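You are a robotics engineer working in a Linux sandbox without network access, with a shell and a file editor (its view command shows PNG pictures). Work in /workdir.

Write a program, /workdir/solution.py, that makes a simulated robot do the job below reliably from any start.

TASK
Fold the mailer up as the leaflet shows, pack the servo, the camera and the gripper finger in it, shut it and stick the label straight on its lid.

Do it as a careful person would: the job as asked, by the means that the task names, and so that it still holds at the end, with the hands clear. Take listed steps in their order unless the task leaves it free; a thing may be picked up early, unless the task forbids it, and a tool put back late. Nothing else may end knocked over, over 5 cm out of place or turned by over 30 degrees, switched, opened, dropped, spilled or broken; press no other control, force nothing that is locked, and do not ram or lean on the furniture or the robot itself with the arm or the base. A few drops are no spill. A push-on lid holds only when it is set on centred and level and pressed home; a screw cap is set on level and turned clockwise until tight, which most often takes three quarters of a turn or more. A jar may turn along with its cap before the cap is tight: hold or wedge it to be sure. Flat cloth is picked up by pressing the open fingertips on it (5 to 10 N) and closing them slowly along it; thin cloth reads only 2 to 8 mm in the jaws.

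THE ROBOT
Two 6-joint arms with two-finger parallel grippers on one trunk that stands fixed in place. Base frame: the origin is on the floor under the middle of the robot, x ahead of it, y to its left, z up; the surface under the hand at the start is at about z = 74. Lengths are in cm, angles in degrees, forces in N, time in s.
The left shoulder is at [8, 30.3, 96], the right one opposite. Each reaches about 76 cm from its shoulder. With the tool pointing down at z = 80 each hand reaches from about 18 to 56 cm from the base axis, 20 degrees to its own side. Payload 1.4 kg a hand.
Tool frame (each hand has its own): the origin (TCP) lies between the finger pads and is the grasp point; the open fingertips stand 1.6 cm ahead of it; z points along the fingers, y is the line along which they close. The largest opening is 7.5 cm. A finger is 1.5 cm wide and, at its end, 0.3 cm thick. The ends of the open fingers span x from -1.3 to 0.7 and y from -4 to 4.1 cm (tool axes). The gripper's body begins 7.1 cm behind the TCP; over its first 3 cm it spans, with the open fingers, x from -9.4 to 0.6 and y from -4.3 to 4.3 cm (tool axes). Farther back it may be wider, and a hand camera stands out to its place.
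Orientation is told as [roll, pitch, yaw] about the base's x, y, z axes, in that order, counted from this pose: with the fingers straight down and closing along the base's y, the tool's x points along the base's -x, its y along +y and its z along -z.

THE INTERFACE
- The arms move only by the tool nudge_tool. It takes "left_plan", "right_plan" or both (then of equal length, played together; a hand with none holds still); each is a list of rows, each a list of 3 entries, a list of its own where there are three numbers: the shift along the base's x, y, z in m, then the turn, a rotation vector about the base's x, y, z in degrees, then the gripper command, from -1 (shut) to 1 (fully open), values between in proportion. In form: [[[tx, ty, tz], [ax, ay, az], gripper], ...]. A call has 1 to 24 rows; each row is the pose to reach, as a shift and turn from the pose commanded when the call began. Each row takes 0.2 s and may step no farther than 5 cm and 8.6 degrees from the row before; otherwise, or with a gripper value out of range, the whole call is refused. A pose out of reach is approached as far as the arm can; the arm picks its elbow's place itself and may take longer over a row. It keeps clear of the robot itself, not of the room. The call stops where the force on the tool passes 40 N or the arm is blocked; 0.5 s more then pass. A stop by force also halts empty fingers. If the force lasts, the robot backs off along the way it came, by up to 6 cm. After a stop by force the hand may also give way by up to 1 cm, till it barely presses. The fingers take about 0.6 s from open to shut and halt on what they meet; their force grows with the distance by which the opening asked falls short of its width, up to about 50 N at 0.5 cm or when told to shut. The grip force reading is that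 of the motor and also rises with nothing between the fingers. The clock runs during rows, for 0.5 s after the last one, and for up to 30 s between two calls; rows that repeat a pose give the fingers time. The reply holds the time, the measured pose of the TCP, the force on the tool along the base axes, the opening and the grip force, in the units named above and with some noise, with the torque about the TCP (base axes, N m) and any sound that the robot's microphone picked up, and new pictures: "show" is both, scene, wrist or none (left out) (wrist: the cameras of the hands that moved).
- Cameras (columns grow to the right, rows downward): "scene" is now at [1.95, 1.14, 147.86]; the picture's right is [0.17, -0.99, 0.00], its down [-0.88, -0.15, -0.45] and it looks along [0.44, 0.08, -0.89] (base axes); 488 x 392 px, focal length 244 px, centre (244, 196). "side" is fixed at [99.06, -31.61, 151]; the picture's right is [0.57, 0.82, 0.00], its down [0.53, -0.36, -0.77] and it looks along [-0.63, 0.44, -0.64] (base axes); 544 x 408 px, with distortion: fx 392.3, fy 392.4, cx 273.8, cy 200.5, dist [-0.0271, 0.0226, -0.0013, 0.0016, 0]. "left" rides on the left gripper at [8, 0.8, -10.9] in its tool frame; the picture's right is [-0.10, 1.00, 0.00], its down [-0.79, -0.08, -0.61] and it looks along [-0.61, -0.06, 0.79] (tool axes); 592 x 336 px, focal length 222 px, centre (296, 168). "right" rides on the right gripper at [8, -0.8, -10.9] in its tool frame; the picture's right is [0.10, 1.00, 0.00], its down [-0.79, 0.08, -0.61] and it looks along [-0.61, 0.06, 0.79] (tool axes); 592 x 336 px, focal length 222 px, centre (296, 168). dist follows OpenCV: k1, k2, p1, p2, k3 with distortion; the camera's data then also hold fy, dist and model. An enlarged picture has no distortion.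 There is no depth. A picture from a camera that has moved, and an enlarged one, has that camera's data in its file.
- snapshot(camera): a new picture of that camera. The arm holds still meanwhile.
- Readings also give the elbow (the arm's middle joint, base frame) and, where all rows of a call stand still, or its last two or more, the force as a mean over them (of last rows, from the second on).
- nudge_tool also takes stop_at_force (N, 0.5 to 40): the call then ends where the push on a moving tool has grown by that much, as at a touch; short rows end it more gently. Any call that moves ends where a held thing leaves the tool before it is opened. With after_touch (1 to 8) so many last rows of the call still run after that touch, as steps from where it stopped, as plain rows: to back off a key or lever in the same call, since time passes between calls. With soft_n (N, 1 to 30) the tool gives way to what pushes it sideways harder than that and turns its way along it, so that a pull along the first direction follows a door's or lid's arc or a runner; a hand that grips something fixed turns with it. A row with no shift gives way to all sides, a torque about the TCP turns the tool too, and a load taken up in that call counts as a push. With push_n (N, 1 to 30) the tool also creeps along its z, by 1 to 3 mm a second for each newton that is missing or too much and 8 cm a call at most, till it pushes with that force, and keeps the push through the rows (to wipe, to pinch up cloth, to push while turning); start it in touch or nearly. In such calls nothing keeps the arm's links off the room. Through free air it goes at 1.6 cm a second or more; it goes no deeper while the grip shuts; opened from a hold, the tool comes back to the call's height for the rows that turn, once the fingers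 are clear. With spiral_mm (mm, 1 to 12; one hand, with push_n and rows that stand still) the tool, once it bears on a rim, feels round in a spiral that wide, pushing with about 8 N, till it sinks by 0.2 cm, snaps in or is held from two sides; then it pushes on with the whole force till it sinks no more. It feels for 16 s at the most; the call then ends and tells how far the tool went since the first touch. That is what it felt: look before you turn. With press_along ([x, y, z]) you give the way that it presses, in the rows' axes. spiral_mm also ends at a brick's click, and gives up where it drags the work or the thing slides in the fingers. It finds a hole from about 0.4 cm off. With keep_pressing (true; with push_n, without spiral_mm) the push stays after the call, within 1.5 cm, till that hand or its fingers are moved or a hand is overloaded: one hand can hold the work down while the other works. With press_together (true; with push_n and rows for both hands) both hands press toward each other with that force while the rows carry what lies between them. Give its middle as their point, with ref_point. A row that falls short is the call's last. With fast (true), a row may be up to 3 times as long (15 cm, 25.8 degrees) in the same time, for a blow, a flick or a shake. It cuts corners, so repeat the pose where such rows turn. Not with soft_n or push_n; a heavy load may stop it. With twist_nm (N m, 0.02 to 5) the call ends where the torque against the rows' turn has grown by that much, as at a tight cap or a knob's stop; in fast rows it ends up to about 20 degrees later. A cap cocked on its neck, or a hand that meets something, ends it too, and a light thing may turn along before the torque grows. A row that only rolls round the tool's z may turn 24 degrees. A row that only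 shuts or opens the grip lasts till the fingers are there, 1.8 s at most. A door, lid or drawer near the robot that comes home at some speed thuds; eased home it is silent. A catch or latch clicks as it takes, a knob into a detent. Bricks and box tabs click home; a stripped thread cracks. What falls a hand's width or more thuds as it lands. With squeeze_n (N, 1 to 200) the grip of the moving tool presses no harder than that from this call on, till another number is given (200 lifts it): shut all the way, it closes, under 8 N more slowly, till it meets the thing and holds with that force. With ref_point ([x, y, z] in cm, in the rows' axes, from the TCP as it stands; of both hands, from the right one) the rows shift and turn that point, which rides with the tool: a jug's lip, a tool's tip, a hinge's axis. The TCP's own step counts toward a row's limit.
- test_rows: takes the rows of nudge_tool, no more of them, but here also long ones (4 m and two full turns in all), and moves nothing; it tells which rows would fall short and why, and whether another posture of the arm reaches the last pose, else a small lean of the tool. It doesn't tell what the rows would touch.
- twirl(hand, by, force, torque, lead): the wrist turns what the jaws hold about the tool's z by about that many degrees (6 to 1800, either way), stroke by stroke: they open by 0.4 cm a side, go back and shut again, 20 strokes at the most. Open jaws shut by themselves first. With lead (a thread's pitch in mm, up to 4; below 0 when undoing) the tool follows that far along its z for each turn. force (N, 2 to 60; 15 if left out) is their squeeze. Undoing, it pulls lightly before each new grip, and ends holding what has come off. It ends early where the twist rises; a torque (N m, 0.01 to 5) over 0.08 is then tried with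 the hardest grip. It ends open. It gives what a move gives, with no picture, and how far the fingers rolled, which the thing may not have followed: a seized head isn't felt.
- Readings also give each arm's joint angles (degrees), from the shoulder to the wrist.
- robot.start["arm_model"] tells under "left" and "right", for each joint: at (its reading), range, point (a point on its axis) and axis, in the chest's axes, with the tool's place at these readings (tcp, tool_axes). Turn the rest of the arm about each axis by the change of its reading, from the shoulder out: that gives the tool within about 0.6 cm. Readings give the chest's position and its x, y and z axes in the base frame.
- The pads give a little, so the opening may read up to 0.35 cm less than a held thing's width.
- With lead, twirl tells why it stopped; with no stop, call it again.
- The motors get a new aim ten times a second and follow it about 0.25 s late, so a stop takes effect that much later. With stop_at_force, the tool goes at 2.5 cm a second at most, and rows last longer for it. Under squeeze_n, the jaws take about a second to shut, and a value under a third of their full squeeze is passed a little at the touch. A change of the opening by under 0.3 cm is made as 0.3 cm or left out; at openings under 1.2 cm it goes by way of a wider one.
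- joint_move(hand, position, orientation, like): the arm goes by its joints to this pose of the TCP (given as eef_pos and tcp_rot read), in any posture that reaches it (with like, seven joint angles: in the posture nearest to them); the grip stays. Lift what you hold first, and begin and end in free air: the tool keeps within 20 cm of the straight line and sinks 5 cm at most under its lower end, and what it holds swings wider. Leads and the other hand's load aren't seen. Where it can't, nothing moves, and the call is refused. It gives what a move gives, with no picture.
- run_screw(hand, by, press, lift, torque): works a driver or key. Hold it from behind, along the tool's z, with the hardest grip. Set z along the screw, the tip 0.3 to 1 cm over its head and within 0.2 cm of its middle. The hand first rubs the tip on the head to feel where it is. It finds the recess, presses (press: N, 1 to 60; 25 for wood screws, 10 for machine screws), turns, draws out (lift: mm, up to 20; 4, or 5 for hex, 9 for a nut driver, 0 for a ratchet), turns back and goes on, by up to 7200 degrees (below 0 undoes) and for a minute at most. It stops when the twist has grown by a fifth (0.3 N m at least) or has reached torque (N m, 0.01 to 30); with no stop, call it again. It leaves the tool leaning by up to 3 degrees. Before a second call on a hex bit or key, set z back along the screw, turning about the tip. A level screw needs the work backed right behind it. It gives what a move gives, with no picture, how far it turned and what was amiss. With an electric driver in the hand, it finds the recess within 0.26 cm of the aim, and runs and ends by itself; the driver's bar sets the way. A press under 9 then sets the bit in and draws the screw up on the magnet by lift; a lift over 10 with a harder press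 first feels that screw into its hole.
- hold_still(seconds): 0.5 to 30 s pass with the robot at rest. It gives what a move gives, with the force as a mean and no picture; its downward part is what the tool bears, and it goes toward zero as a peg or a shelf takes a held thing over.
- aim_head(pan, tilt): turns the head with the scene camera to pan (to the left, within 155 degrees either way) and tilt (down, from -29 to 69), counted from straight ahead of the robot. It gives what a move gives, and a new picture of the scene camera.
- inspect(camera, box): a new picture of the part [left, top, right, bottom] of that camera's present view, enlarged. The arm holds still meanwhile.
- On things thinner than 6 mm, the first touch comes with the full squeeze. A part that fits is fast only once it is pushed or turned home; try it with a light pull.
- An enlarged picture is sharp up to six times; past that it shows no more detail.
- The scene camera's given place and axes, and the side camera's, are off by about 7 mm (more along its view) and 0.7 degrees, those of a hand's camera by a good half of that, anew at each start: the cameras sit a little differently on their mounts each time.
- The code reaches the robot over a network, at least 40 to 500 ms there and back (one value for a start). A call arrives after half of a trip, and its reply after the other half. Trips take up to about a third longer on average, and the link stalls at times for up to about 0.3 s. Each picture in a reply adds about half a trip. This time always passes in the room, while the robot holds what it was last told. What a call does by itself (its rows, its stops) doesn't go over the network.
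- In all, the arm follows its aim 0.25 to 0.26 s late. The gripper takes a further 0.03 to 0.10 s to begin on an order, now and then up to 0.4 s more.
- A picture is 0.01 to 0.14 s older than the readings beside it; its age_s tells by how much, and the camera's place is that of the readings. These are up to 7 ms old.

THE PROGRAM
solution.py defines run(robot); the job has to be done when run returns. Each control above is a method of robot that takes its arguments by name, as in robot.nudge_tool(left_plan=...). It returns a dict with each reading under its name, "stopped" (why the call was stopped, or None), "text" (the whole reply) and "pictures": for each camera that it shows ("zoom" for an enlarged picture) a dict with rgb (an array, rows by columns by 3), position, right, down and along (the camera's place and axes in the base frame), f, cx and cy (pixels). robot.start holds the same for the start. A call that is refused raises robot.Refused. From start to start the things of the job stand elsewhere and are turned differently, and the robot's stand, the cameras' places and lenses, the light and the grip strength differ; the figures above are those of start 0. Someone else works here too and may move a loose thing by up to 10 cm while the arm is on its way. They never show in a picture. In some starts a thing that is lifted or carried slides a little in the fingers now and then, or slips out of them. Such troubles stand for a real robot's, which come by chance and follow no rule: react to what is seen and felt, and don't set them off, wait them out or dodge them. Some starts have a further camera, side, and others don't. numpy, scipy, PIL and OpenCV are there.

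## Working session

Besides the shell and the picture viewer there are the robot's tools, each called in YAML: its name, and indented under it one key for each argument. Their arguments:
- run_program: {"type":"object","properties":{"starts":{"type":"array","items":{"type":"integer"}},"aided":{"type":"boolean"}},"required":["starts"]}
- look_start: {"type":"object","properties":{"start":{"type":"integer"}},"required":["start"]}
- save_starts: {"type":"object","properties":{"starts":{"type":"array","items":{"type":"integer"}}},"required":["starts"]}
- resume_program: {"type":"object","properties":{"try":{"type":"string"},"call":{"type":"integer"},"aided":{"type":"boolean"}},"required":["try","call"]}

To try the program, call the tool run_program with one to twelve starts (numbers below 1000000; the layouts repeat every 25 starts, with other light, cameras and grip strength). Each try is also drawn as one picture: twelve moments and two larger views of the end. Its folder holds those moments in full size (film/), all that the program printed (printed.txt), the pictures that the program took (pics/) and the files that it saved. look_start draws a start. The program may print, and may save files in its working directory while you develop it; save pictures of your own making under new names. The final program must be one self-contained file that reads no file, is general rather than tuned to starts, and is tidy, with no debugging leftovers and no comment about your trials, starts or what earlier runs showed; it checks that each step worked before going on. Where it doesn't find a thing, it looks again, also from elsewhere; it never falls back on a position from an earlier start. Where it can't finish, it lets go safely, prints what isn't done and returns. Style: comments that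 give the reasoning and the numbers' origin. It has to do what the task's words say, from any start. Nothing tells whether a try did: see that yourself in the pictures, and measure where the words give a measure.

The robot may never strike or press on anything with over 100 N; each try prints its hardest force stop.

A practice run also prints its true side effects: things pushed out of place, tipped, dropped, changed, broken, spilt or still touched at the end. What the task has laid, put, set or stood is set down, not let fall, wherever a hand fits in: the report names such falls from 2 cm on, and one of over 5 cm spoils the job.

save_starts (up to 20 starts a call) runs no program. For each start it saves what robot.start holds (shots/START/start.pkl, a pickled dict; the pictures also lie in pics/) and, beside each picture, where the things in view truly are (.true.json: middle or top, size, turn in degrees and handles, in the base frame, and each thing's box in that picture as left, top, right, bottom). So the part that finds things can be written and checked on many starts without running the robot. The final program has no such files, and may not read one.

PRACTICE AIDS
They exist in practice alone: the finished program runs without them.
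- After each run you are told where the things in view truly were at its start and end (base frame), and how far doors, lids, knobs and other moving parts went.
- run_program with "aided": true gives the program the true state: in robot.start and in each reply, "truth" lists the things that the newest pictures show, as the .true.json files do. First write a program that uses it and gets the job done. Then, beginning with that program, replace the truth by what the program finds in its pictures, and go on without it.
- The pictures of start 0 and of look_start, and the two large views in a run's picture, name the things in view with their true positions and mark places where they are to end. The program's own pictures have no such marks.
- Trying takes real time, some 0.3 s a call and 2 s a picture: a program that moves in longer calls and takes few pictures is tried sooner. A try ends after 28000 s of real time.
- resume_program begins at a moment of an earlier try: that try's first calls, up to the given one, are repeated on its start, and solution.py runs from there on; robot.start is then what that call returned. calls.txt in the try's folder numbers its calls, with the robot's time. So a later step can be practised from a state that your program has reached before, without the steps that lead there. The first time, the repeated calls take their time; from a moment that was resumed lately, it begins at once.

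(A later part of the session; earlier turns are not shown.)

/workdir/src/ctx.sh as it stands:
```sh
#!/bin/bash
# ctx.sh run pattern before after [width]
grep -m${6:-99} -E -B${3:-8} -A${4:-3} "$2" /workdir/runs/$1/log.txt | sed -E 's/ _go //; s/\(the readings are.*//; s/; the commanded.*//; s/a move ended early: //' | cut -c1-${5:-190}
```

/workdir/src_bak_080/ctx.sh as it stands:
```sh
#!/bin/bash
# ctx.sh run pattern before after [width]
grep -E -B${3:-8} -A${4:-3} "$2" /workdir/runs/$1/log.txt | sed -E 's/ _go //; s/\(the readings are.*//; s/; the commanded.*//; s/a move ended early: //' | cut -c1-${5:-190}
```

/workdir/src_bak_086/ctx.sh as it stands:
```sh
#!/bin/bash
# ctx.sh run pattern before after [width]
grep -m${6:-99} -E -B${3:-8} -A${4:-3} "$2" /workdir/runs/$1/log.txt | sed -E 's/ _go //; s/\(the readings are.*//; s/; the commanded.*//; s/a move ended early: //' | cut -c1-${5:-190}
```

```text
truly, at the start (base frame, cm): mailer middle [34.5, -18.1, 74.1], turned -77.0 degrees; servo middle [39.2, 15.8, 74.9], turned 118.0 degrees; mailer inside top [34.9, -18.0, 74.3], turned -77.0 degrees; camera middle [44.5, 23.9, 74.9], turned -2.0 degrees; gripper finger middle [52.7, 11.8, 74.9], turned 35.0 degrees; label middle [54.9, -36.8, 81.5], turned -113.0 degrees; mailer front wall middle [25.2, -20.2, 74.1], turned to 0.0 degrees (shut 90.0, open 0.0); mailer left inner wall middle [30.0, 2.1, 74.1], turned to 0.0 degrees (shut 90.0, open 0.0); mailer left front ear middle [22.6, -8.2, 74.1], turned to -0.0 degrees (shut 90.0, open 0.0); mailer left outer wall middle [31.6, -5.1, 74.1], turned to 0.0 degrees (shut 90.0, open 0.0); mailer left wall top middle [30.8, -1.5, 74.1], turned to 0.0 degrees (shut 90.0, open 0.0); mailer right front ear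 middle [28.0, -32.1, 74.1], turned to -0.0 degrees (shut 90.0, open 0.0); mailer back wall middle [43.9, -16.0, 74.1], turned to -0.0 degrees (shut 90.0, open 0.0); mailer right outer wall middle [37.4, -31.0, 74.1], turned to 0.0 degrees (shut 90.0, open 0.0); mailer left back ear middle [41.0, -4.0, 74.1], turned to 0.0 degrees (shut 90.0, open 0.0); mailer right wall top middle [38.3, -34.6, 74.1], turned to 0.0 degrees (shut 90.0, open 0.0)
truly, at the end (base frame, cm): mailer middle [37.4, -4.0, 74.1], turned -92.0 degrees; servo middle [40.2, 30.4, 74.9], turned 180.0 degrees; mailer inside top [37.8, -4.0, 74.3], turned -92.0 degrees; camera middle [50.8, 18.3, 74.9], turned 1.0 degrees; gripper finger middle [51.1, 26.3, 74.9], turned 2.0 degrees; label middle [54.9, -36.8, 81.5], turned -113.0 degrees; mailer right inner wall middle [37.1, -13.1, 77.6], turned to 90.3 degrees (shut 90.0, open 0.0); mailer right outer wall middle [37.1, -13.8, 77.6], turned to 89.6 degrees (shut 90.0, open 0.0); mailer right front ear middle [33.6, -13.4, 77.5], turned to 89.5 degrees (shut 90.0, open 0.0); mailer right wall top middle [37.1, -13.5, 81.0], turned to 89.1 degrees (shut 90.0, open 0.0); mailer right back ear middle [40.6, -13.6, 77.5], turned to 89.5 degrees (shut 90.0, open 0.0); mailer front wall middle [31.2, -3.8, 77.5], turned to 88.2 degrees (shut 90.0, open 0.0); mailer back wall middle [43.6, -4.2, 77.6], turned to 88.9 degrees (shut 90.0, open 0.0); mailer lid middle [43.8, -4.2, 86.9], turned to 0.1 degrees (shut 90.0, open 0.0); mailer right lid wing middle [43.4, -15.4, 87.0], turned to 0.1 degrees (shut 90.0, open 0.0); mailer left front ear middle [34.3, 5.7, 77.5], turned to 88.9 degrees (shut 90.0, open 0.0)
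truly, parts that move: mailer front wall turns from 90 (shut) to 0 (open) degrees: 0 at the start, 0 to 143.2 on the way, 88.2 at the end; mailer left inner wall turns from 90 (shut) to 0 (open) degrees: 0 at the start, -0.1 to 139.4 on the way, 73.6 at the end; mailer left front ear turns from 90 (shut) to 0 (open) degrees: -0 at the start, -17.6 to 172 on the way, 88.9 at the end; mailer left outer wall turns from 90 (shut) to 0 (open) degrees: 0 at the start, -0.1 to 90.4 on the way, 51.7 at the end; mailer left wall top turns from 90 (shut) to 0 (open) degrees: 0 at the start, -1.6 to 79 on the way, 43.1 at the end; mailer right front ear turns from 90 (shut) to 0 (open) degrees: -0 at the start, -17.6 to 172 on the way, 89.5 at the end; mailer back wall turns from 90 (shut) to 0 (open) degrees: -0 at the start, -0.1 to 89.8 on the way, 88.9 at the end; mailer right outer wall turns from 90 (shut) to 0 (open) degrees: 0 at the start, -0.1 to 90.4 on the way, 89.6 at the end
STOP Failed('the right hand has no card between its fingers')

start 160: the program ran to its end; ended at 887 s after 512 calls; force stops 0; side effects: none; picture: runs/088_start160/film.png
truly, at the start (base frame, cm): mailer middle [32.6, 8.5, 74.1], turned -93.0 degrees; servo middle [49.4, 40.3, 74.9], turned -25.0 degrees; mailer inside top [33.0, 8.5, 74.3], turned -93.0 degrees; camera middle [38.3, 40.7, 74.9], turned -82.0 degrees; gripper finger middle [40.2, 51.2, 74.9], turned 104.0 degrees; label middle [28.5, -27.2, 81.5], turned -120.0 degrees; mailer right front ear middle [22.7, -3.3, 74.1], turned to -0.0 degrees (shut 90.0, open 0.0); mailer right outer wall middle [32.0, -4.7, 74.1], turned to 0.0 degrees (shut 90.0, open 0.0); mailer front wall middle [23.1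, 9.0, 74.1], turned to 0.0 degrees (shut 90.0, open 0.0); mailer right wall top middle [31.9, -8.4, 74.1], turned to 0.0 degrees (shut 90.0, open 0.0); mailer left inner wall middle [33.5, 29.2, 74.1], turned to 0.0 degrees (shut 90.0, open 0.0); mailer right inner wall middle [31.7, -12.1, 74.1], turned to 0.0 degrees (shut 90.0, open 0.0); mailer right back ear middle [41.5, -4.1, 74.1], turned to 0.0 degrees (shut 90.0, open 0.0); mailer left wall top middle [33.4, 25.5, 74.1], turned to 0.0 degrees (shut 90.0, open 0.0); mailer back wall middle [42.2, 8.1, 74.1], turned to -0.0 degrees (shut 90.0, open 0.0); mailer left outer wall middle [33.2, 21.8, 74.1], turned to 0.0 degrees (shut 90.0, open 0.0)
truly, at the end (base frame, cm): mailer middle [44.2, 2.0, 74.1], turned -78.0 degrees; servo middle [42.6, 6.8, 75.2], turned 12.0 degrees; mailer inside top [44.6, 2.1, 74.3], turned -78.0 degrees; camera middle [43.9, 1.4, 75.2], turned -170.0 degrees; gripper finger middle [45.2, -2.8, 75.2], turned 12.0 degrees; label middle [44.6, -0.6, 80.9], turned -78.0 degrees; label feeder middle [32.2, -29.3, 77.7], turned -120.0 degrees; mailer left wall top middle [42.2, 11.3, 81.0], turned to 89.1 degrees (shut 90.0, open 0.0); mailer left front ear middle [38.9, 10.6, 77.5], turned to 89.6 degrees (shut 90.0, open 0.0); mailer left outer wall middle [42.2, 11.7, 77.6], turned to 89.6 degrees (shut 90.0, open 0.0); mailer left lid wing middle [42.5, 10.6, 78.2], turned to 89.0 degrees (shut 90.0, open 0.0); mailer left inner wall middle [42.3, 11.0, 77.6], turned to 90.5 degrees (shut 90.0, open 0.0); mailer left back ear middle [45.5, 12.0, 77.4], turned to 89.6 degrees (shut 90.0, open 0.0); mailer right front ear middle [42.8, -8.0, 77.5], turned to 89.6 degrees (shut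 90.0, open 0.0); mailer right wall top middle [46.1, -7.3, 81.0], turned to 88.6 degrees (shut 90.0, open 0.0); mailer right outer wall middle [46.2, -7.6, 77.6], turned to 89.6 degrees (shut 90.0, open 0.0)
truly, parts that move: mailer right front ear turns from 90 (shut) to 0 (open) degrees: -0 at the start, -14 to 172 on the way, 89.6 at the end; mailer right outer wall turns from 90 (shut) to 0 (open) degrees: 0 at the start, -0.1 to 93.9 on the way, 89.6 at the end; mailer front wall turns from 90 (shut) to 0 (open) degrees: 0 at the start, 0 to 141.8 on the way, 89.2 at the end; mailer right wall top turns from 90 (shut) to 0 (open) degrees: 0 at the start, -1.6 to 90.8 on the way, 88.6 at the end; mailer left inner wall turns from 90 (shut) to 0 (open) degrees: 0 at the start, 0 to 139.1 on the way, 90.5 at the end; mailer right inner wall turns from 90 (shut) to 0 (open) degrees: 0 at the start, 0 to 120.2 on the way, 90.8 at the end; mailer right back ear turns from 90 (shut) to 0 (open) degrees: 0 at the start, 0 to 172 on the way, 89.6 at the end; mailer left wall top turns from 90 (shut) to 0 (open) degrees: 0 at the start, -2.2 to 91 on the way, 89.1 at the end

start 161: the program ran to its end; ended at 478 s after 243 calls; force stops 0; side effects: none; picture: runs/088_start161/film.png
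truly, at the start (base frame, cm): mailer middle [33.0, -9.2, 74.1], turned -96.0 degrees; servo middle [38.5, 22.0, 74.9], turned 145.0 degrees; mailer inside top [33.4, -9.2, 74.3], turned -96.0 degrees; camera middle [47.9, 11.9, 74.9], turned 33.0 degrees; gripper finger middle [20.4, 11.2, 74.9], turned -14.0 degrees; label middle [37.0, -49.2, 81.5], turned -83.0 degrees; mailer left wall top middle [34.8, 7.7, 74.1], turned to 0.0 degrees (shut 90.0, open 0.0); mailer left inner wall middle [35.1, 11.4, 74.1], turned to 0.0 degrees (shut 90.0, open 0.0); mailer left outer wall middle [34.4, 4.0, 74.1], turned to 0.0 degrees (shut 90.0, open 0.0); mailer left front ear middle [24.9, 4.0, 74.1], turned to -0.0 degrees (shut 90.0, open 0.0); mailer left back ear middle [43.7, 2.0, 74.1], turned to 0.0 degrees (shut 90.0, open 0.0); mailer right outer wall middle [31.7, -22.4, 74.1], turned to 0.0 degrees (shut 90.0, open 0.0); mailer right front ear middle [22.4, -20.4, 74.1], turned to -0.0 degrees (shut 90.0, open 0.0); mailer front wall middle [23.6, -8.2, 74.1], turned to 0.0 degrees (shut 90.0, open 0.0); mailer right wall top middle [31.3, -26.1, 74.1], turned to 0.0 degrees (shut 90.0, open 0.0); mailer right back ear middle [41.2, -22.3, 74.1], turned to 0.0 degrees (shut 90.0, open 0.0)
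truly, at the end (base frame, cm): mailer middle [39.1, -4.0, 74.2], turned -93.0 degrees; servo middle [40.6, 30.1, 74.9], turned 180.0 degrees; mailer inside top [39.5, -4.0, 74.3], turned -93.0 degrees; camera middle [52.6, 21.8, 74.9], turned -1.0 degrees; gripper finger middle [37.0, 38.7, 74.9], turned 13.0 degrees; label middle [37.0, -49.2, 81.5], turned -83.0 degrees; mailer right front ear middle [34.4, -13.2, 78.0], turned to 92.1 degrees (shut 90.0, open 0.0); mailer right outer wall middle [38.5, -17.3, 74.2], turned to 0.1 degrees (shut 90.0, open 0.0); mailer right inner wall middle [38.2, -24.0, 76.2], turned to 35.8 degrees (shut 90.0, open 0.0); mailer left inner wall middle [40.0, 15.9, 76.2], turned to 36.6 degrees (shut 90.0, open 0.0); mailer right wall top middle [38.3, -21.0, 74.2], turned to 0.8 degrees (shut 90.0, open 0.0); mailer right back ear middle [48.0, -16.7, 74.2], turned to 0.2 degrees (shut 90.0, open 0.0); mailer left back ear middle [49.0, 7.8, 74.2], turned to 0.3 degrees (shut 90.0, open 0.0); mailer left wall top middle [39.8, 13.0, 74.2], turned to 0.8 degrees (shut 90.0, open 0.0); mailer left outer wall middle [39.7, 9.2, 74.2], turned to 0.0 degrees (shut 90.0, open 0.0); mailer front wall middle [32.1, -3.7, 77.4], turned to 75.7 degrees (shut 90.0, open 0.0)
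truly, parts that move: mailer left wall top turns from 90 (shut) to 0 (open) degrees: 0 at the start, -1.4 to 12.4 on the way, 0.8 at the end; mailer left inner wall turns from 90 (shut) to 0 (open) degrees: 0 at the start, 0 to 78.5 on the way, 36.6 at the end; mailer left outer wall turns from 90 (shut) to 0 (open) degrees: 0 at the start, -0.1 to 0.7 on the way, 0 at the end; mailer left front ear turns from 90 (shut) to 0 (open) degrees: -0 at the start, -15.3 to 172 on the way, 93.2 at the end; mailer left back ear turns from 90 (shut) to 0 (open) degrees: 0 at the start, 0 to 0.5 on the way, 0.3 at the end; mailer right outer wall turns from 90 (shut) to 0 (open) degrees: 0 at the start, -0.1 to 5.3 on the way, 0.1 at the end; mailer right front ear turns from 90 (shut) to 0 (open) degrees: -0 at the start, -15.3 to 172 on the way, 92.1 at the end; mailer front wall turns from 90 (shut) to 0 (open) degrees: 0 at the start, 0 to 142.4 on the way, 75.7 at the end
STOP Failed('the left back ear stands at only -0 degrees')

start 164: the program ran to its end; ended at 742 s after 422 calls; force stops 0; side effects: none; picture: runs/088_start164/film.png
truly, at the start (base frame, cm): mailer middle [36.4, 0.5, 74.1], turned -78.0 degrees; servo middle [47.9, 34.4, 74.9], turned 139.0 degrees; mailer inside top [36.8, 0.6, 74.3], turned -78.0 degrees; camera middle [28.0, 34.9, 74.9], turned 90.0 degrees; gripper finger middle [36.7, 31.0, 74.9], turned 34.0 degrees; label middle [60.9, -36.9, 81.5], turned -127.0 degrees; mailer right front ear middle [29.8, -13.5, 74.1], turned to -0.0 degrees (shut 90.0, open 0.0); mailer right outer wall middle [39.3, -12.4, 74.1], turned to 0.0 degrees (shut 90.0, open 0.0); mailer front wall middle [27.1, -1.5, 74.1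], turned to 0.0 degrees (shut 90.0, open 0.0); mailer right wall top middle [40.1, -16.1, 74.1], turned to 0.0 degrees (shut 90.0, open 0.0); mailer right inner wall middle [40.9, -19.7, 74.1], turned to 0.0 degrees (shut 90.0, open 0.0); mailer right back ear middle [48.2, -9.4, 74.1], turned to 0.0 degrees (shut 90.0, open 0.0); mailer back wall middle [45.7, 2.6, 74.1], turned to -0.0 degrees (shut 90.0, open 0.0); mailer left inner wall middle [31.9, 20.7, 74.1], turned to 0.0 degrees (shut 90.0, open 0.0); mailer left front ear middle [24.6, 10.4, 74.1], turned to -0.0 degrees (shut 90.0, open 0.0); mailer left wall top middle [32.7, 17.1, 74.1], turned to 0.0 degrees (shut 90.0, open 0.0)
truly, at the end (base frame, cm): mailer middle [44.1, 1.3, 74.1], turned -78.0 degrees; servo middle [41.5, 5.2, 75.2], turned -166.0 degrees; mailer inside top [44.4, 1.4, 74.3], turned -78.0 degrees; camera middle [43.9, 0.6, 75.2], turned 10.0 degrees; gripper finger middle [46.1, -3.6, 75.2], turned 11.0 degrees; label middle [45.3, -1.2, 80.9], turned -77.0 degrees; mailer left wall top middle [42.1, 10.6, 81.0], turned to 88.9 degrees (shut 90.0, open 0.0); mailer left front ear middle [38.7, 9.9, 77.5], turned to 89.6 degrees (shut 90.0, open 0.0); mailer left outer wall middle [42.0, 10.9, 77.6], turned to 89.6 degrees (shut 90.0, open 0.0); mailer left lid wing middle [42.3, 9.9, 78.2], turned to 89.0 degrees (shut 90.0, open 0.0); mailer left inner wall middle [42.2, 10.3, 77.6], turned to 90.6 degrees (shut 90.0, open 0.0); mailer left back ear middle [45.3, 11.3, 77.4], turned to 89.6 degrees (shut 90.0, open 0.0); mailer right front ear middle [42.7, -8.7, 77.5], turned to 89.5 degrees (shut 90.0, open 0.0); mailer right wall top middle [46.0, -8.0, 81.0], turned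 to 89.1 degrees (shut 90.0, open 0.0); mailer right outer wall middle [46.1, -8.3, 77.6], turned to 89.6 degrees (shut 90.0, open 0.0); mailer right lid wing middle [45.9, -7.2, 78.2], turned to 89.1 degrees (shut 90.0, open 0.0)
truly, parts that move: mailer right front ear turns from 90 (shut) to 0 (open) degrees: -0 at the start, -12.9 to 172 on the way, 89.5 at the end; mailer right outer wall turns from 90 (shut) to 0 (open) degrees: 0 at the start, -0.1 to 90.4 on the way, 89.6 at the end; mailer front wall turns from 90 (shut) to 0 (open) degrees: 0 at the start, 0 to 141.3 on the way, 89.3 at the end; mailer right wall top turns from 90 (shut) to 0 (open) degrees: 0 at the start, -2.1 to 91.1 on the way, 89.1 at the end; mailer right inner wall turns from 90 (shut) to 0 (open) degrees: 0 at the start, -0.1 to 119.7 on the way, 90.4 at the end; mailer right back ear turns from 90 (shut) to 0 (open) degrees: 0 at the start, 0 to 170.5 on the way, 89.6 at the end; mailer back wall turns from 90 (shut) to 0 (open) degrees: -0 at the start, -0.1 to 91.1 on the way, 91.1 at the end; mailer left inner wall turns from 90 (shut) to 0 (open) degrees: 0 at the start, 0 to 140.8 on the way, 90.6 at the end

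start 171: the program ran to its end; ended at 802 s after 470 calls; force stops 0; side effects: none; picture: runs/088_start171/film.png
truly, at the start (base frame, cm): mailer middle [53.3, -4.4, 74.1], turned 141.0 degrees; servo middle [58.1, 19.0, 74.9], turned 118.0 degrees; mailer inside top [53.0, -4.7, 74.3], turned 141.0 degrees; camera middle [44.2, 28.8, 74.9], turned 86.0 degrees; gripper finger middle [34.3, 21.2, 74.9], turned 70.0 degrees; label middle [40.0, -48.2, 81.5], turned -77.0 degrees; label feeder middle [44.2, -47.2, 77.7], turned -77.0 degrees; mailer tuck flap middle [35.8, -26.2, 74.1], turned to -0.0 degrees (shut 90.0, open 0.0); mailer lid middle [41.4, -19.2, 74.1], turned to -0.0 degrees (shut 90.0, open 0.0); mailer left lid wing middle [50.1, -26.3, 74.1], turned to 0.0 degrees (shut 90.0, open 0.0); mailer right lid wing middle [32.6, -12.2, 74.1], turned to 0.0 degrees (shut 90.0, open 0.0); light switch rocker middle [60.0, 53.4, 119.3], turned to 7.0 degrees (shut -7.0, open 7.0)
truly, at the end (base frame, cm): mailer middle [44.4, 0.0, 74.1], turned -80.0 degrees; servo middle [42.3, 4.3, 75.2], turned -171.0 degrees; mailer inside top [44.8, 0.1, 74.3], turned -80.0 degrees; camera middle [44.0, -0.4, 75.2], turned 9.0 degrees; gripper finger middle [45.6, -5.0, 75.2], turned 8.0 degrees; label middle [44.8, -2.5, 80.9], turned -77.0 degrees; label feeder middle [44.2, -47.2, 77.7], turned -77.0 degrees; mailer left wall top middle [42.8, 9.4, 81.0], turned to 88.4 degrees (shut 90.0, open 0.0); mailer left front ear middle [39.5, 8.8, 77.5], turned to 89.5 degrees (shut 90.0, open 0.0); mailer right front ear middle [42.6, -9.9, 77.5], turned to 89.5 degrees (shut 90.0, open 0.0); mailer right wall top middle [46.0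, -9.4, 81.0], turned to 89.0 degrees (shut 90.0, open 0.0); mailer left outer wall middle [42.8, 9.8, 77.6], turned to 89.6 degrees (shut 90.0, open 0.0); light switch rocker middle [60.0, 53.4, 119.3], turned to 7.0 degrees (shut -7.0, open 7.0); mailer left inner wall middle [42.9, 9.1, 77.6], turned to 91.1 degrees (shut 90.0, open 0.0); mailer left lid wing middle [43.0, 8.7, 78.2], turned to 89.0 degrees (shut 90.0, open 0.0); mailer right outer wall middle [46.1, -9.7, 77.6], turned to 89.6 degrees (shut 90.0, open 0.0)
truly, parts that move: mailer tuck flap turns from 90 (shut) to 0 (open) degrees: -0 at the start, -0.3 to 127.3 on the way, 88.5 at the end; mailer lid turns from 90 (shut) to 0 (open) degrees: -0 at the start, -0.2 to 91.1 on the way, 91.1 at the end; mailer left lid wing turns from 90 (shut) to 0 (open) degrees: 0 at the start, 0 to 95.5 on the way, 89 at the end; mailer right lid wing turns from 90 (shut) to 0 (open) degrees: 0 at the start, 0 to 94.7 on the way, 89 at the end; light switch rocker turns from -7 (shut) to 7 (open) degrees: 7 at the start, 7 to 7 on the way, 7 at the end; mailer right inner wall turns from 90 (shut) to 0 (open) degrees: 0 at the start, 0 to 121.8 on the way, 90.5 at the end; mailer back wall turns from 90 (shut) to 0 (open) degrees: -0 at the start, -0 to 91.1 on the way, 91.1 at the end; mailer right wall top turns from 90 (shut) to 0 (open) degrees: 0 at the start, -2.1 to 91.4 on the way, 89 at the end

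start 172: the program ran to its end; ended at 481 s after 275 calls; force stops 0; side effects: spares box is still touched; spares box left side is still touched; spares box left roll is still touched; picture: runs/088_start172/film.png
truly, at the start (base frame, cm): mailer middle [44.3, 1.6, 74.1], turned 39.0 degrees; servo middle [52.9, 26.7, 74.9], turned 112.0 degrees; mailer inside top [44.0, 1.9, 74.3], turned 39.0 degrees; camera middle [35.6, 40.3, 74.9], turned 45.0 degrees; gripper finger middle [51.3, 42.6, 74.9], turned 87.0 degrees; label middle [48.4, -27.1, 81.5], turned -126.0 degrees; label feeder middle [51.9, -29.7, 77.7], turned -126.0 degrees; mailer left inner wall middle [28.3, -11.4, 74.1], turned to 0.0 degrees (shut 90.0, open 0.0); mailer left front ear middle [40.8, -13.4, 74.1], turned to -0.0 degrees (shut 90.0, open 0.0); mailer left wall top middle [31.1, -9.1, 74.1], turned to 0.0 degrees (shut 90.0, open 0.0); mailer tuck flap middle [26.6, 23.3, 74.1], turned to -0.0 degrees (shut 90.0, open 0.0); mailer left outer wall middle [34.0, -6.7, 74.1], turned to 0.0 degrees (shut 90.0, open 0.0); mailer right lid wing middle [41.0, 23.5, 74.1], turned to 0.0 degrees (shut 90.0, open 0.0); mailer lid middle [32.3, 16.3, 74.1], turned to -0.0 degrees (shut 90.0, open 0.0)
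truly, at the end (base frame, cm): mailer middle [19.2, -26.0, 82.2], turned -78.0 degrees; servo middle [56.5, 34.0, 74.9], turned 180.0 degrees; mailer inside top [19.6, -25.8, 82.1], turned -78.0 degrees; camera middle [37.3, 44.3, 74.9], turned -1.0 degrees; gripper finger middle [51.3, 42.6, 74.9], turned 87.0 degrees; label middle [48.4, -27.1, 81.5], turned -126.0 degrees; mailer left lid wing middle [33.2, -10.5, 79.6], turned to 0.4 degrees (shut 90.0, open 0.0); mailer left back ear middle [24.5, -14.9, 82.3], turned to 89.9 degrees (shut 90.0, open 0.0); mailer lid middle [35.4, -21.3, 77.1], turned to 1.2 degrees (shut 90.0, open 0.0); mailer tuck flap middle [44.2, -19.3, 76.8], turned to 0.3 degrees (shut 90.0, open 0.0); mailer left inner wall middle [16.9, -6.9, 88.1], turned to 38.0 degrees (shut 90.0, open 0.0); mailer left front ear middle [17.6, -18.1, 90.0], turned to 90.2 degrees (shut 90.0, open 0.0); mailer left outer wall middle [16.5, -13.3, 85.2], turned to 1.1 degrees (shut 90.0, open 0.0); mailer left wall top middle [15.8, -9.8, 86.0], turned to 0.4 degrees (shut 90.0, open 0.0); mailer back wall middle [26.3, -23.4, 77.5], turned to 45.5 degrees (shut 90.0, open 0.0); mailer front wall middle [17.4, -28.0, 89.5], turned to 74.7 degrees (shut 90.0, open 0.0)
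truly, parts that move: mailer left inner wall turns from 90 (shut) to 0 (open) degrees: 0 at the start, 0 to 82.6 on the way, 38 at the end; mailer left front ear turns from 90 (shut) to 0 (open) degrees: -0 at the start, -11.5 to 172 on the way, 90.2 at the end; mailer left wall top turns from 90 (shut) to 0 (open) degrees: 0 at the start, -0.9 to 11.7 on the way, 0.4 at the end; mailer tuck flap turns from 90 (shut) to 0 (open) degrees: -0 at the start, -0.1 to 0.4 on the way, 0.3 at the end; mailer left outer wall turns from 90 (shut) to 0 (open) degrees: 0 at the start, -0.1 to 1.7 on the way, 1.1 at the end; mailer right lid wing turns from 90 (shut) to 0 (open) degrees: 0 at the start, 0 to 3.3 on the way, 3.3 at the end; mailer lid turns from 90 (shut) to 0 (open) degrees: -0 at the start, -0.6 to 1.2 on the way, 1.2 at the end; mailer left lid wing turns from 90 (shut) to 0 (open) degrees: 0 at the start, 0 to 0.4 on the way, 0.4 at the end
STOP Failed('the mailer is not where it was')

start 163: the program ran to its end; ended at 807 s after 458 calls; force stops 0; side effects: none; picture: runs/088_start163/film.png
truly, at the start (base frame, cm): mailer middle [42.4, -11.1, 74.1], turned 11.0 degrees; servo middle [27.7, 30.7, 74.9], turned 35.0 degrees; mailer inside top [42.4, -10.7, 74.3], turned 11.0 degrees; camera middle [37.2, 29.1, 74.9], turned -50.0 degrees; gripper finger middle [47.8, 28.8, 74.9], turned -98.0 degrees; label middle [36.9, -34.7, 81.5], turned -128.0 degrees; mailer tuck flap middle [37.1, 16.3, 74.1], turned to -0.0 degrees (shut 90.0, open 0.0); mailer left lid wing middle [27.8, 5.4, 74.1], turned to 0.0 degrees (shut 90.0, open 0.0); mailer lid middle [38.8, 7.5, 74.1], turned to -0.0 degrees (shut 90.0, open 0.0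); mailer left back ear middle [28.6, -4.2, 74.1], turned to 0.0 degrees (shut 90.0, open 0.0); mailer back wall middle [40.6, -1.7, 74.1], turned to -0.0 degrees (shut 90.0, open 0.0); mailer left wall top middle [25.8, -14.3, 74.1], turned to -0.0 degrees (shut 90.0, open 0.0); mailer left outer wall middle [29.4, -13.6, 74.1], turned to -0.0 degrees (shut 90.0, open 0.0); mailer left inner wall middle [22.1, -15.0, 74.1], turned to -0.0 degrees (shut 90.0, open 0.0); mailer right lid wing middle [49.9, 9.7, 74.1], turned to 0.0 degrees (shut 90.0, open 0.0); mailer left front ear middle [32.2, -22.7, 74.1], turned to -0.0 degrees (shut 90.0, open 0.0)
truly, at the end (base frame, cm): mailer middle [43.5, 1.7, 74.1], turned -80.0 degrees; servo middle [42.2, 6.5, 75.2], turned 10.0 degrees; mailer inside top [43.9, 1.8, 74.3], turned -80.0 degrees; camera middle [43.5, 0.9, 75.2], turned 7.0 degrees; gripper finger middle [45.0, -3.5, 75.2], turned 10.0 degrees; label middle [44.1, -1.0, 80.9], turned -79.0 degrees; label feeder middle [40.3, -37.3, 77.7], turned -128.0 degrees; mailer left wall top middle [41.8, 11.1, 81.0], turned to 89.4 degrees (shut 90.0, open 0.0); mailer left front ear middle [38.4, 10.5, 77.5], turned to 89.6 degrees (shut 90.0, open 0.0); mailer left outer wall middle [41.7, 11.4, 77.6], turned to 89.6 degrees (shut 90.0, open 0.0); mailer left lid wing middle [42.0, 10.4, 78.2], turned to 88.7 degrees (shut 90.0, open 0.0); mailer left inner wall middle [41.9, 10.7, 77.6], turned to 90.3 degrees (shut 90.0, open 0.0); mailer left back ear middle [45.1, 11.7, 77.4], turned to 89.6 degrees (shut 90.0, open 0.0); mailer right front ear middle [41.9, -8.2, 77.5], turned to 89.6 degrees (shut 90.0, open 0.0); mailer right wall top middle [45.2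, -7.6, 81.0], turned to 88.8 degrees (shut 90.0, open 0.0); light switch rocker middle [60.0, 53.4, 119.3], turned to 7.0 degrees (shut -7.0, open 7.0)
truly, parts that move: mailer tuck flap turns from 90 (shut) to 0 (open) degrees: -0 at the start, -1.1 to 118.4 on the way, 88.5 at the end; mailer left lid wing turns from 90 (shut) to 0 (open) degrees: 0 at the start, 0 to 93.1 on the way, 88.7 at the end; mailer lid turns from 90 (shut) to 0 (open) degrees: -0 at the start, -0.4 to 91.2 on the way, 91.2 at the end; mailer left back ear turns from 90 (shut) to 0 (open) degrees: 0 at the start, -0.1 to 171.6 on the way, 89.6 at the end; mailer back wall turns from 90 (shut) to 0 (open) degrees: -0 at the start, -0.1 to 91.1 on the way, 91.1 at the end; mailer left wall top turns from 90 (shut) to 0 (open) degrees: -0 at the start, -2.1 to 91.3 on the way, 89.4 at the end; mailer left outer wall turns from 90 (shut) to 0 (open) degrees: -0 at the start, -0.1 to 90.4 on the way, 89.6 at the end; mailer left inner wall turns from 90 (shut) to 0 (open) degrees: -0 at the start, -0 to 140.6 on the way, 90.3 at the end

start 165: the program ran to its end; ended at 501 s after 244 calls; force stops 0; side effects: spares box is still touched; spares box left side is still touched; picture: runs/088_start165/film.png
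truly, at the start (base frame, cm): mailer middle [37.6, -10.2, 74.1], turned -112.0 degrees; servo middle [30.5, 35.8, 74.9], turned 7.0 degrees; mailer inside top [38.0, -10.3, 74.3], turned -112.0 degrees; camera middle [55.5, 6.6, 74.9], turned 122.0 degrees; gripper finger middle [49.5, 23.2, 74.9], turned 36.0 degrees; label middle [57.3, -42.2, 81.5], turned -78.0 degrees; mailer left front ear middle [33.3, 4.7, 74.1], turned to -0.0 degrees (shut 90.0, open 0.0); mailer front wall middle [28.7, -6.7, 74.1], turned to 0.0 degrees (shut 90.0, open 0.0); mailer right front ear middle [24.3, -18.1, 74.1], turned to -0.0 degrees (shut 90.0, open 0.0); mailer right outer wall middle [32.7, -22.5, 74.1], turned to 0.0 degrees (shut 90.0, open 0.0); mailer right wall top middle [31.3, -26.0, 74.1], turned to 0.0 degrees (shut 90.0, open 0.0); mailer left wall top middle [43.8, 5.6, 74.1], turned to 0.0 degrees (shut 90.0, open 0.0); mailer left inner wall middle [45.2, 9.0, 74.1], turned to 0.0 degrees (shut 90.0, open 0.0); mailer left outer wall middle [42.5, 2.1, 74.1], turned to 0.0 degrees (shut 90.0, open 0.0); mailer back wall middle [46.5, -13.7, 74.1], turned to -0.0 degrees (shut 90.0, open 0.0); mailer right inner wall middle [30.0, -29.4, 74.1], turned to 0.0 degrees (shut 90.0, open 0.0)
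truly, at the end (base frame, cm): mailer middle [20.7, 29.9, 79.3], turned -90.0 degrees; servo middle [30.5, 35.8, 74.9], turned 7.0 degrees; mailer inside top [21.1, 29.9, 79.2], turned -90.0 degrees; camera middle [42.7, 33.7, 74.9], turned 160.0 degrees; gripper finger middle [50.1, 26.4, 74.9], turned -13.0 degrees; label middle [57.3, -42.2, 81.5], turned -78.0 degrees; mailer left front ear middle [20.0, 38.7, 86.5], turned to 86.7 degrees (shut 90.0, open 0.0); mailer left inner wall middle [22.1, 49.6, 83.1], turned to 35.4 degrees (shut 90.0, open 0.0); mailer left wall top middle [20.8, 46.7, 81.3], turned to 0.7 degrees (shut 90.0, open 0.0); mailer left outer wall middle [20.8, 43.0, 80.8], turned to -0.2 degrees (shut 90.0, open 0.0); mailer front wall middle [17.4, 29.0, 86.5], turned to 70.4 degrees (shut 90.0, open 0.0); mailer left back ear middle [28.3, 39.3, 79.4], turned to 90.7 degrees (shut 90.0, open 0.0); mailer right wall top middle [24.1, 14.9, 81.5], turned to 39.9 degrees (shut 90.0, open 0.0); mailer right inner wall middle [25.5, 17.6, 83.3], turned to 64.7 degrees (shut 90.0, open 0.0); mailer right outer wall middle [22.3, 17.5, 79.7], turned to 45.9 degrees (shut 90.0, open 0.0); mailer right front ear middle [19.9, 19.7, 84.3], turned to 88.8 degrees (shut 90.0, open 0.0)
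truly, parts that move: mailer left front ear turns from 90 (shut) to 0 (open) degrees: -0 at the start, -15.6 to 172 on the way, 86.7 at the end; mailer front wall turns from 90 (shut) to 0 (open) degrees: 0 at the start, 0 to 142.5 on the way, 70.4 at the end; mailer right front ear turns from 90 (shut) to 0 (open) degrees: -0 at the start, -15.6 to 172 on the way, 88.8 at the end; mailer right outer wall turns from 90 (shut) to 0 (open) degrees: 0 at the start, -0.1 to 90.4 on the way, 45.9 at the end; mailer right wall top turns from 90 (shut) to 0 (open) degrees: 0 at the start, -1.8 to 76.1 on the way, 39.9 at the end; mailer left wall top turns from 90 (shut) to 0 (open) degrees: 0 at the start, -1.1 to 11.8 on the way, 0.7 at the end; mailer left inner wall turns from 90 (shut) to 0 (open) degrees: 0 at the start, 0 to 75.5 on the way, 35.4 at the end; mailer left outer wall turns from 90 (shut) to 0 (open) degrees: 0 at the start, -0.2 to 3.1 on the way, -0.2 at the end
STOP Stopped('a move ended early: stopped in row 12 (left hand): the arm was blocked (forearm on something outside); the commanded pose is now the measured one')

start 167: the program ran to its end; ended at 274 s after 146 calls; force stops 0; side effects: spares box is still touched; picture: runs/088_start167/film.png
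truly, at the start (base frame, cm): mailer middle [52.0, -23.9, 74.1], turned 22.0 degrees; servo middle [28.2, 13.5, 74.9], turned -163.0 degrees; mailer inside top [51.8, -23.6, 74.3], turned 22.0 degrees; camera middle [45.5, 13.7, 74.9], turned 113.0 degrees; gripper finger middle [40.7, 31.3, 74.9], turned 42.0 degrees; label middle [43.3, -46.0, 81.5], turned -120.0 degrees; mailer tuck flap middle [41.6, 2.1, 74.1], turned to -0.0 degrees (shut 90.0, open 0.0); mailer left back ear middle [37.1, -19.7, 74.1], turned to 0.0 degrees (shut 90.0, open 0.0); mailer left inner wall middle [32.8, -31.6, 74.1], turned to 0.0 degrees (shut 90.0, open 0.0); mailer left wall top middle [36.2, -30.2, 74.1], turned to 0.0 degrees (shut 90.0, open 0.0); mailer left outer wall middle [39.7, -28.8, 74.1], turned to 0.0 degrees (shut 90.0, open 0.0); mailer left lid wing middle [34.5, -10.4, 74.1], turned to 0.0 degrees (shut 90.0, open 0.0); mailer lid middle [45.0, -6.3, 74.1], turned to -0.0 degrees (shut 90.0, open 0.0); mailer left front ear middle [44.1, -37.2, 74.1], turned to -0.0 degrees (shut 90.0, open 0.0); mailer back wall middle [48.4, -15.1, 74.1], turned to -0.0 degrees (shut 90.0, open 0.0); mailer right lid wing middle [55.4, -2.1, 74.1], turned to 0.0 degrees (shut 90.0, open 0.0)
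truly, at the end (base frame, cm): mailer middle [41.0, -5.7, 74.2], turned -94.0 degrees; servo middle [32.4, 32.4, 74.9], turned -179.0 degrees; mailer inside top [41.4, -5.8, 74.3], turned -94.0 degrees; camera middle [50.2, 24.3, 74.9], turned 180.0 degrees; gripper finger middle [40.7, 31.3, 74.9], turned 42.0 degrees; label middle [43.3, -46.0, 81.5], turned -120.0 degrees; mailer front wall middle [31.5, -5.1, 74.2], turned to -0.0 degrees (shut 90.0, open 0.0); mailer back wall middle [50.5, -6.4, 74.2], turned to 0.0 degrees (shut 90.0, open 0.0); mailer left outer wall middle [41.8, 7.5, 74.2], turned to -0.0 degrees (shut 90.0, open 0.0); mailer right front ear middle [30.7, -17.3, 74.2], turned to 0.1 degrees (shut 90.0, open 0.0); mailer left back ear middle [51.2, 5.9, 74.2], turned to 0.7 degrees (shut 90.0, open 0.0); mailer left wall top middle [42.1, 11.2, 74.2], turned to 1.1 degrees (shut 90.0, open 0.0); mailer left front ear middle [32.4, 7.1, 74.2], turned to 0.1 degrees (shut 90.0, open 0.0); mailer left inner wall middle [42.3, 14.1, 76.3], turned to 38.5 degrees (shut 90.0, open 0.0); mailer lid middle [59.9, -7.0, 74.1], turned to -0.0 degrees (shut 90.0, open 0.0); mailer right outer wall middle [40.1, -19.0, 74.2], turned to 0.1 degrees (shut 90.0, open 0.0)
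truly, parts that move: mailer tuck flap turns from 90 (shut) to 0 (open) degrees: -0 at the start, -0 to 0.2 on the way, 0.2 at the end; mailer left back ear turns from 90 (shut) to 0 (open) degrees: 0 at the start, -0.1 to 0.7 on the way, 0.7 at the end; mailer left inner wall turns from 90 (shut) to 0 (open) degrees: 0 at the start, 0 to 80.7 on the way, 38.5 at the end; mailer left wall top turns from 90 (shut) to 0 (open) degrees: 0 at the start, -1.3 to 12.6 on the way, 1.1 at the end; mailer left outer wall turns from 90 (shut) to 0 (open) degrees: 0 at the start, 0 to 0.7 on the way, -0 at the end; mailer left lid wing turns from 90 (shut) to 0 (open) degrees: 0 at the start, 0 to 0.7 on the way, 0.2 at the end; mailer lid turns from 90 (shut) to 0 (open) degrees: -0 at the start, -0 to -0 on the way, -0 at the end; mailer left front ear turns from 90 (shut) to 0 (open) degrees: -0 at the start, -0 to 1.3 on the way, 0.1 at the end
STOP Stopped('a move ended early: stopped in row 12 (left hand): the arm was blocked (hand on something outside); the commanded pose is now the measured one')
```

```bash
cd /workdir; for d in runs/088_*; do echo "## $d"; grep -E "FAILED|=== end" -B0 $d/log.txt | cut -c1-150; done; for r in 166 167; do echo "### $r"; src/ctx.sh 088_start$r "FAILED" 7 0 200 1; done
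```

```text
## runs/088_start152
FAILED Stopped('a move ended early: stopped in row 3 (left hand): the force on the tool passed its limit at 40 N (the readings are from after the stop
--
FAILED Failed('the front stands at only 4 degrees')
--
=== end call 489 t 904 19:18:13
## runs/088_start155
FAILED Failed('the front stands at only 2 degrees')
--
FAILED Failed('the front stands at only 1 degrees')
--
=== end call 452 t 921 19:18:21
## runs/088_start158
FAILED Failed("the left wall's tabs did not click home")
--
FAILED Failed('the right hand has no card between its fingers')
--
FAILED Failed('the right hand has no card between its fingers')
## runs/088_start160
FAILED Failed('the right hand is held up')
--
FAILED Failed("the right wall's tabs did not click home")
--
=== end call 512 t 886 19:21:05
## runs/088_start161
FAILED Stopped('a move ended early: stopped in row 12 (left hand): the arm was blocked (hand on something outside); the commanded pose is now the meas
--
FAILED Stopped('a move ended early: stopped in row 12 (left hand): the arm was blocked (hand on something outside); the commanded pose is now the meas
--
FAILED Failed('the left back ear stands at only -0 degrees')
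--
FAILED Failed('the left back ear stands at only -0 degrees')
--
FAILED Failed('the left back ear stands at only -0 degrees')
## runs/088_start163
FAILED Stopped('a move ended early: out of reach')
--
=== end call 458 t 807 19:14:19
## runs/088_start164
FAILED Stopped('a move ended early: stopped in row 12 (left hand): the arm was blocked (hand on something outside); the commanded pose is now the meas
--
=== end call 422 t 741 19:12:40
## runs/088_start165
FAILED Failed("the right wall's tabs did not click home")
--
FAILED Stopped("a move ended early: stopped in row 9 (left hand): the arm was blocked (arm near the robot's body); the commanded pose is now the measu
--
FAILED Stopped('a move ended early: stopped in row 12 (left hand): the arm was blocked (forearm on something outside); the commanded pose is now the m
## runs/088_start166
FAILED Failed('the front stands at only 2 degrees')
--
FAILED Stopped('a move ended early: stopped in row 12 (left hand): the arm was blocked (hand on something outside); the commanded pose is now the meas
--
FAILED Stopped('a move ended early: stopped in row 12 (left hand): the arm was blocked (hand on something outside); the commanded pose is now the meas
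## runs/088_start167
FAILED Stopped('a move ended early: stopped in row 12 (left hand): the arm was blocked (hand on something outside); the commanded pose is now the meas
--
FAILED Stopped('a move ended early: stopped in row 12 (left hand): the arm was blocked (hand on something outside); the commanded pose is now the meas
--
FAILED Stopped('a move ended early: stopped in row 12 (left hand): the arm was blocked (hand on something outside); the commanded pose is now the meas
## runs/088_start171
=== end call 470 t 802 19:16:32
## runs/088_start172
FAILED Failed('the front stands at only 2 degrees')
--
FAILED Failed('the right hand is held up')
--
FAILED Failed('the mailer is not where it was')
--
FAILED Failed('the mailer is not where it was')
### 166
105   l[-4.2,2.3,-0.1] e[-0.4,-0.7,-0.4] F[-1,1,22] g00 r[2.4,-14.0,1.8] e[0.2,0.2,-0.2] F[-2,0,-2] g2.00  
106   l[-4.2,2.3,-0.1] e[-0.3,-0.7,-0.4] F[0,1,20] g00 r[2.4,-13.7,0.3] e[0.2,0,0.3] F[-1,0,7] g00  
107   l[-4.0,2.0,-0.1] e[-0.2,-1.0,-0.4] F[0,1,19] g00 r[1.5,-7.6,4.9] e[-0.7,2.8,1.1] F[0,0,0] g00  
108   l[-4.0,1.9,-0.2] e[-0.2,-1.1,-0.5] F[0,2,21] g00 r[5.6,-0.2,2.2] e[1.1,1.4,-1.3] F[1,-2,1] g00  
109   l[-4.1,2.2,-0.1] e[-0.3,-0.8,-0.4] F[2,0,21] g00 r[2.4,-9.0,5.1] e[0,-0.1,0] F[1,-2,0] g00  
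110   l[-3.7,3.0,9.9] e[0.1,0,-0.1] F[-1,0,-2] g00 r[9.0,-9.9,11.9] e[0,0.1,-0.1] F[-1,1,0] g00  
111 LOOK [ 45.7   1.8 -89.4] err [-0.6  0.  -0.4] n 150  {'F': 2}
FAILED Failed('the front stands at only 2 degrees')
### 167
111 LOOK [ 41.1  -5.4 -94.2] err [ 0.1 -0.  -0.2] n 216  {'Li': 41, 'Ri': 57}
=== 4,0 raising the front wall call 111 t 212 18:48:27
112   l[-2.8,3.1,10] e[0,0.1,0] F[-1,-1,0] g00 r[2.2,-13.1,12.0] e[0,-0.1,0] F[2,-1,-1] g2.00  
113 LOOK [ 41.1  -5.4 -94.2] err [ 0.1 -0.  -0.2] n 158  {'F': 0}
114   l[-2.9,3.1,1.4] e[-0.1,0.1,-0.1] F[0,-1,1] g00 r[2.2,-14.3,1.2] e[0,-0.1,0] F[0,0,0] g2.00  
115   l[-3.4,2.6,0.1] e[-0.6,-0.4,-0.2] F[-2,-1,23] g00 r[2.4,-14.5,0] e[0.2,-0.3,0] F[1,0,4] g2.00  
118   l[-2.8,3.1,0.6] e[0,0,0] F[0,0,0] g00 r[2.4,-12.0,0.3] e[0,0,0] F[-1,1,1] g2.00  stopped in row 12 (left hand): the arm was blocked (hand on something outside)
FAILED Stopped('stopped in row 12 (left hand): the arm was blocked (hand on something outside)
```

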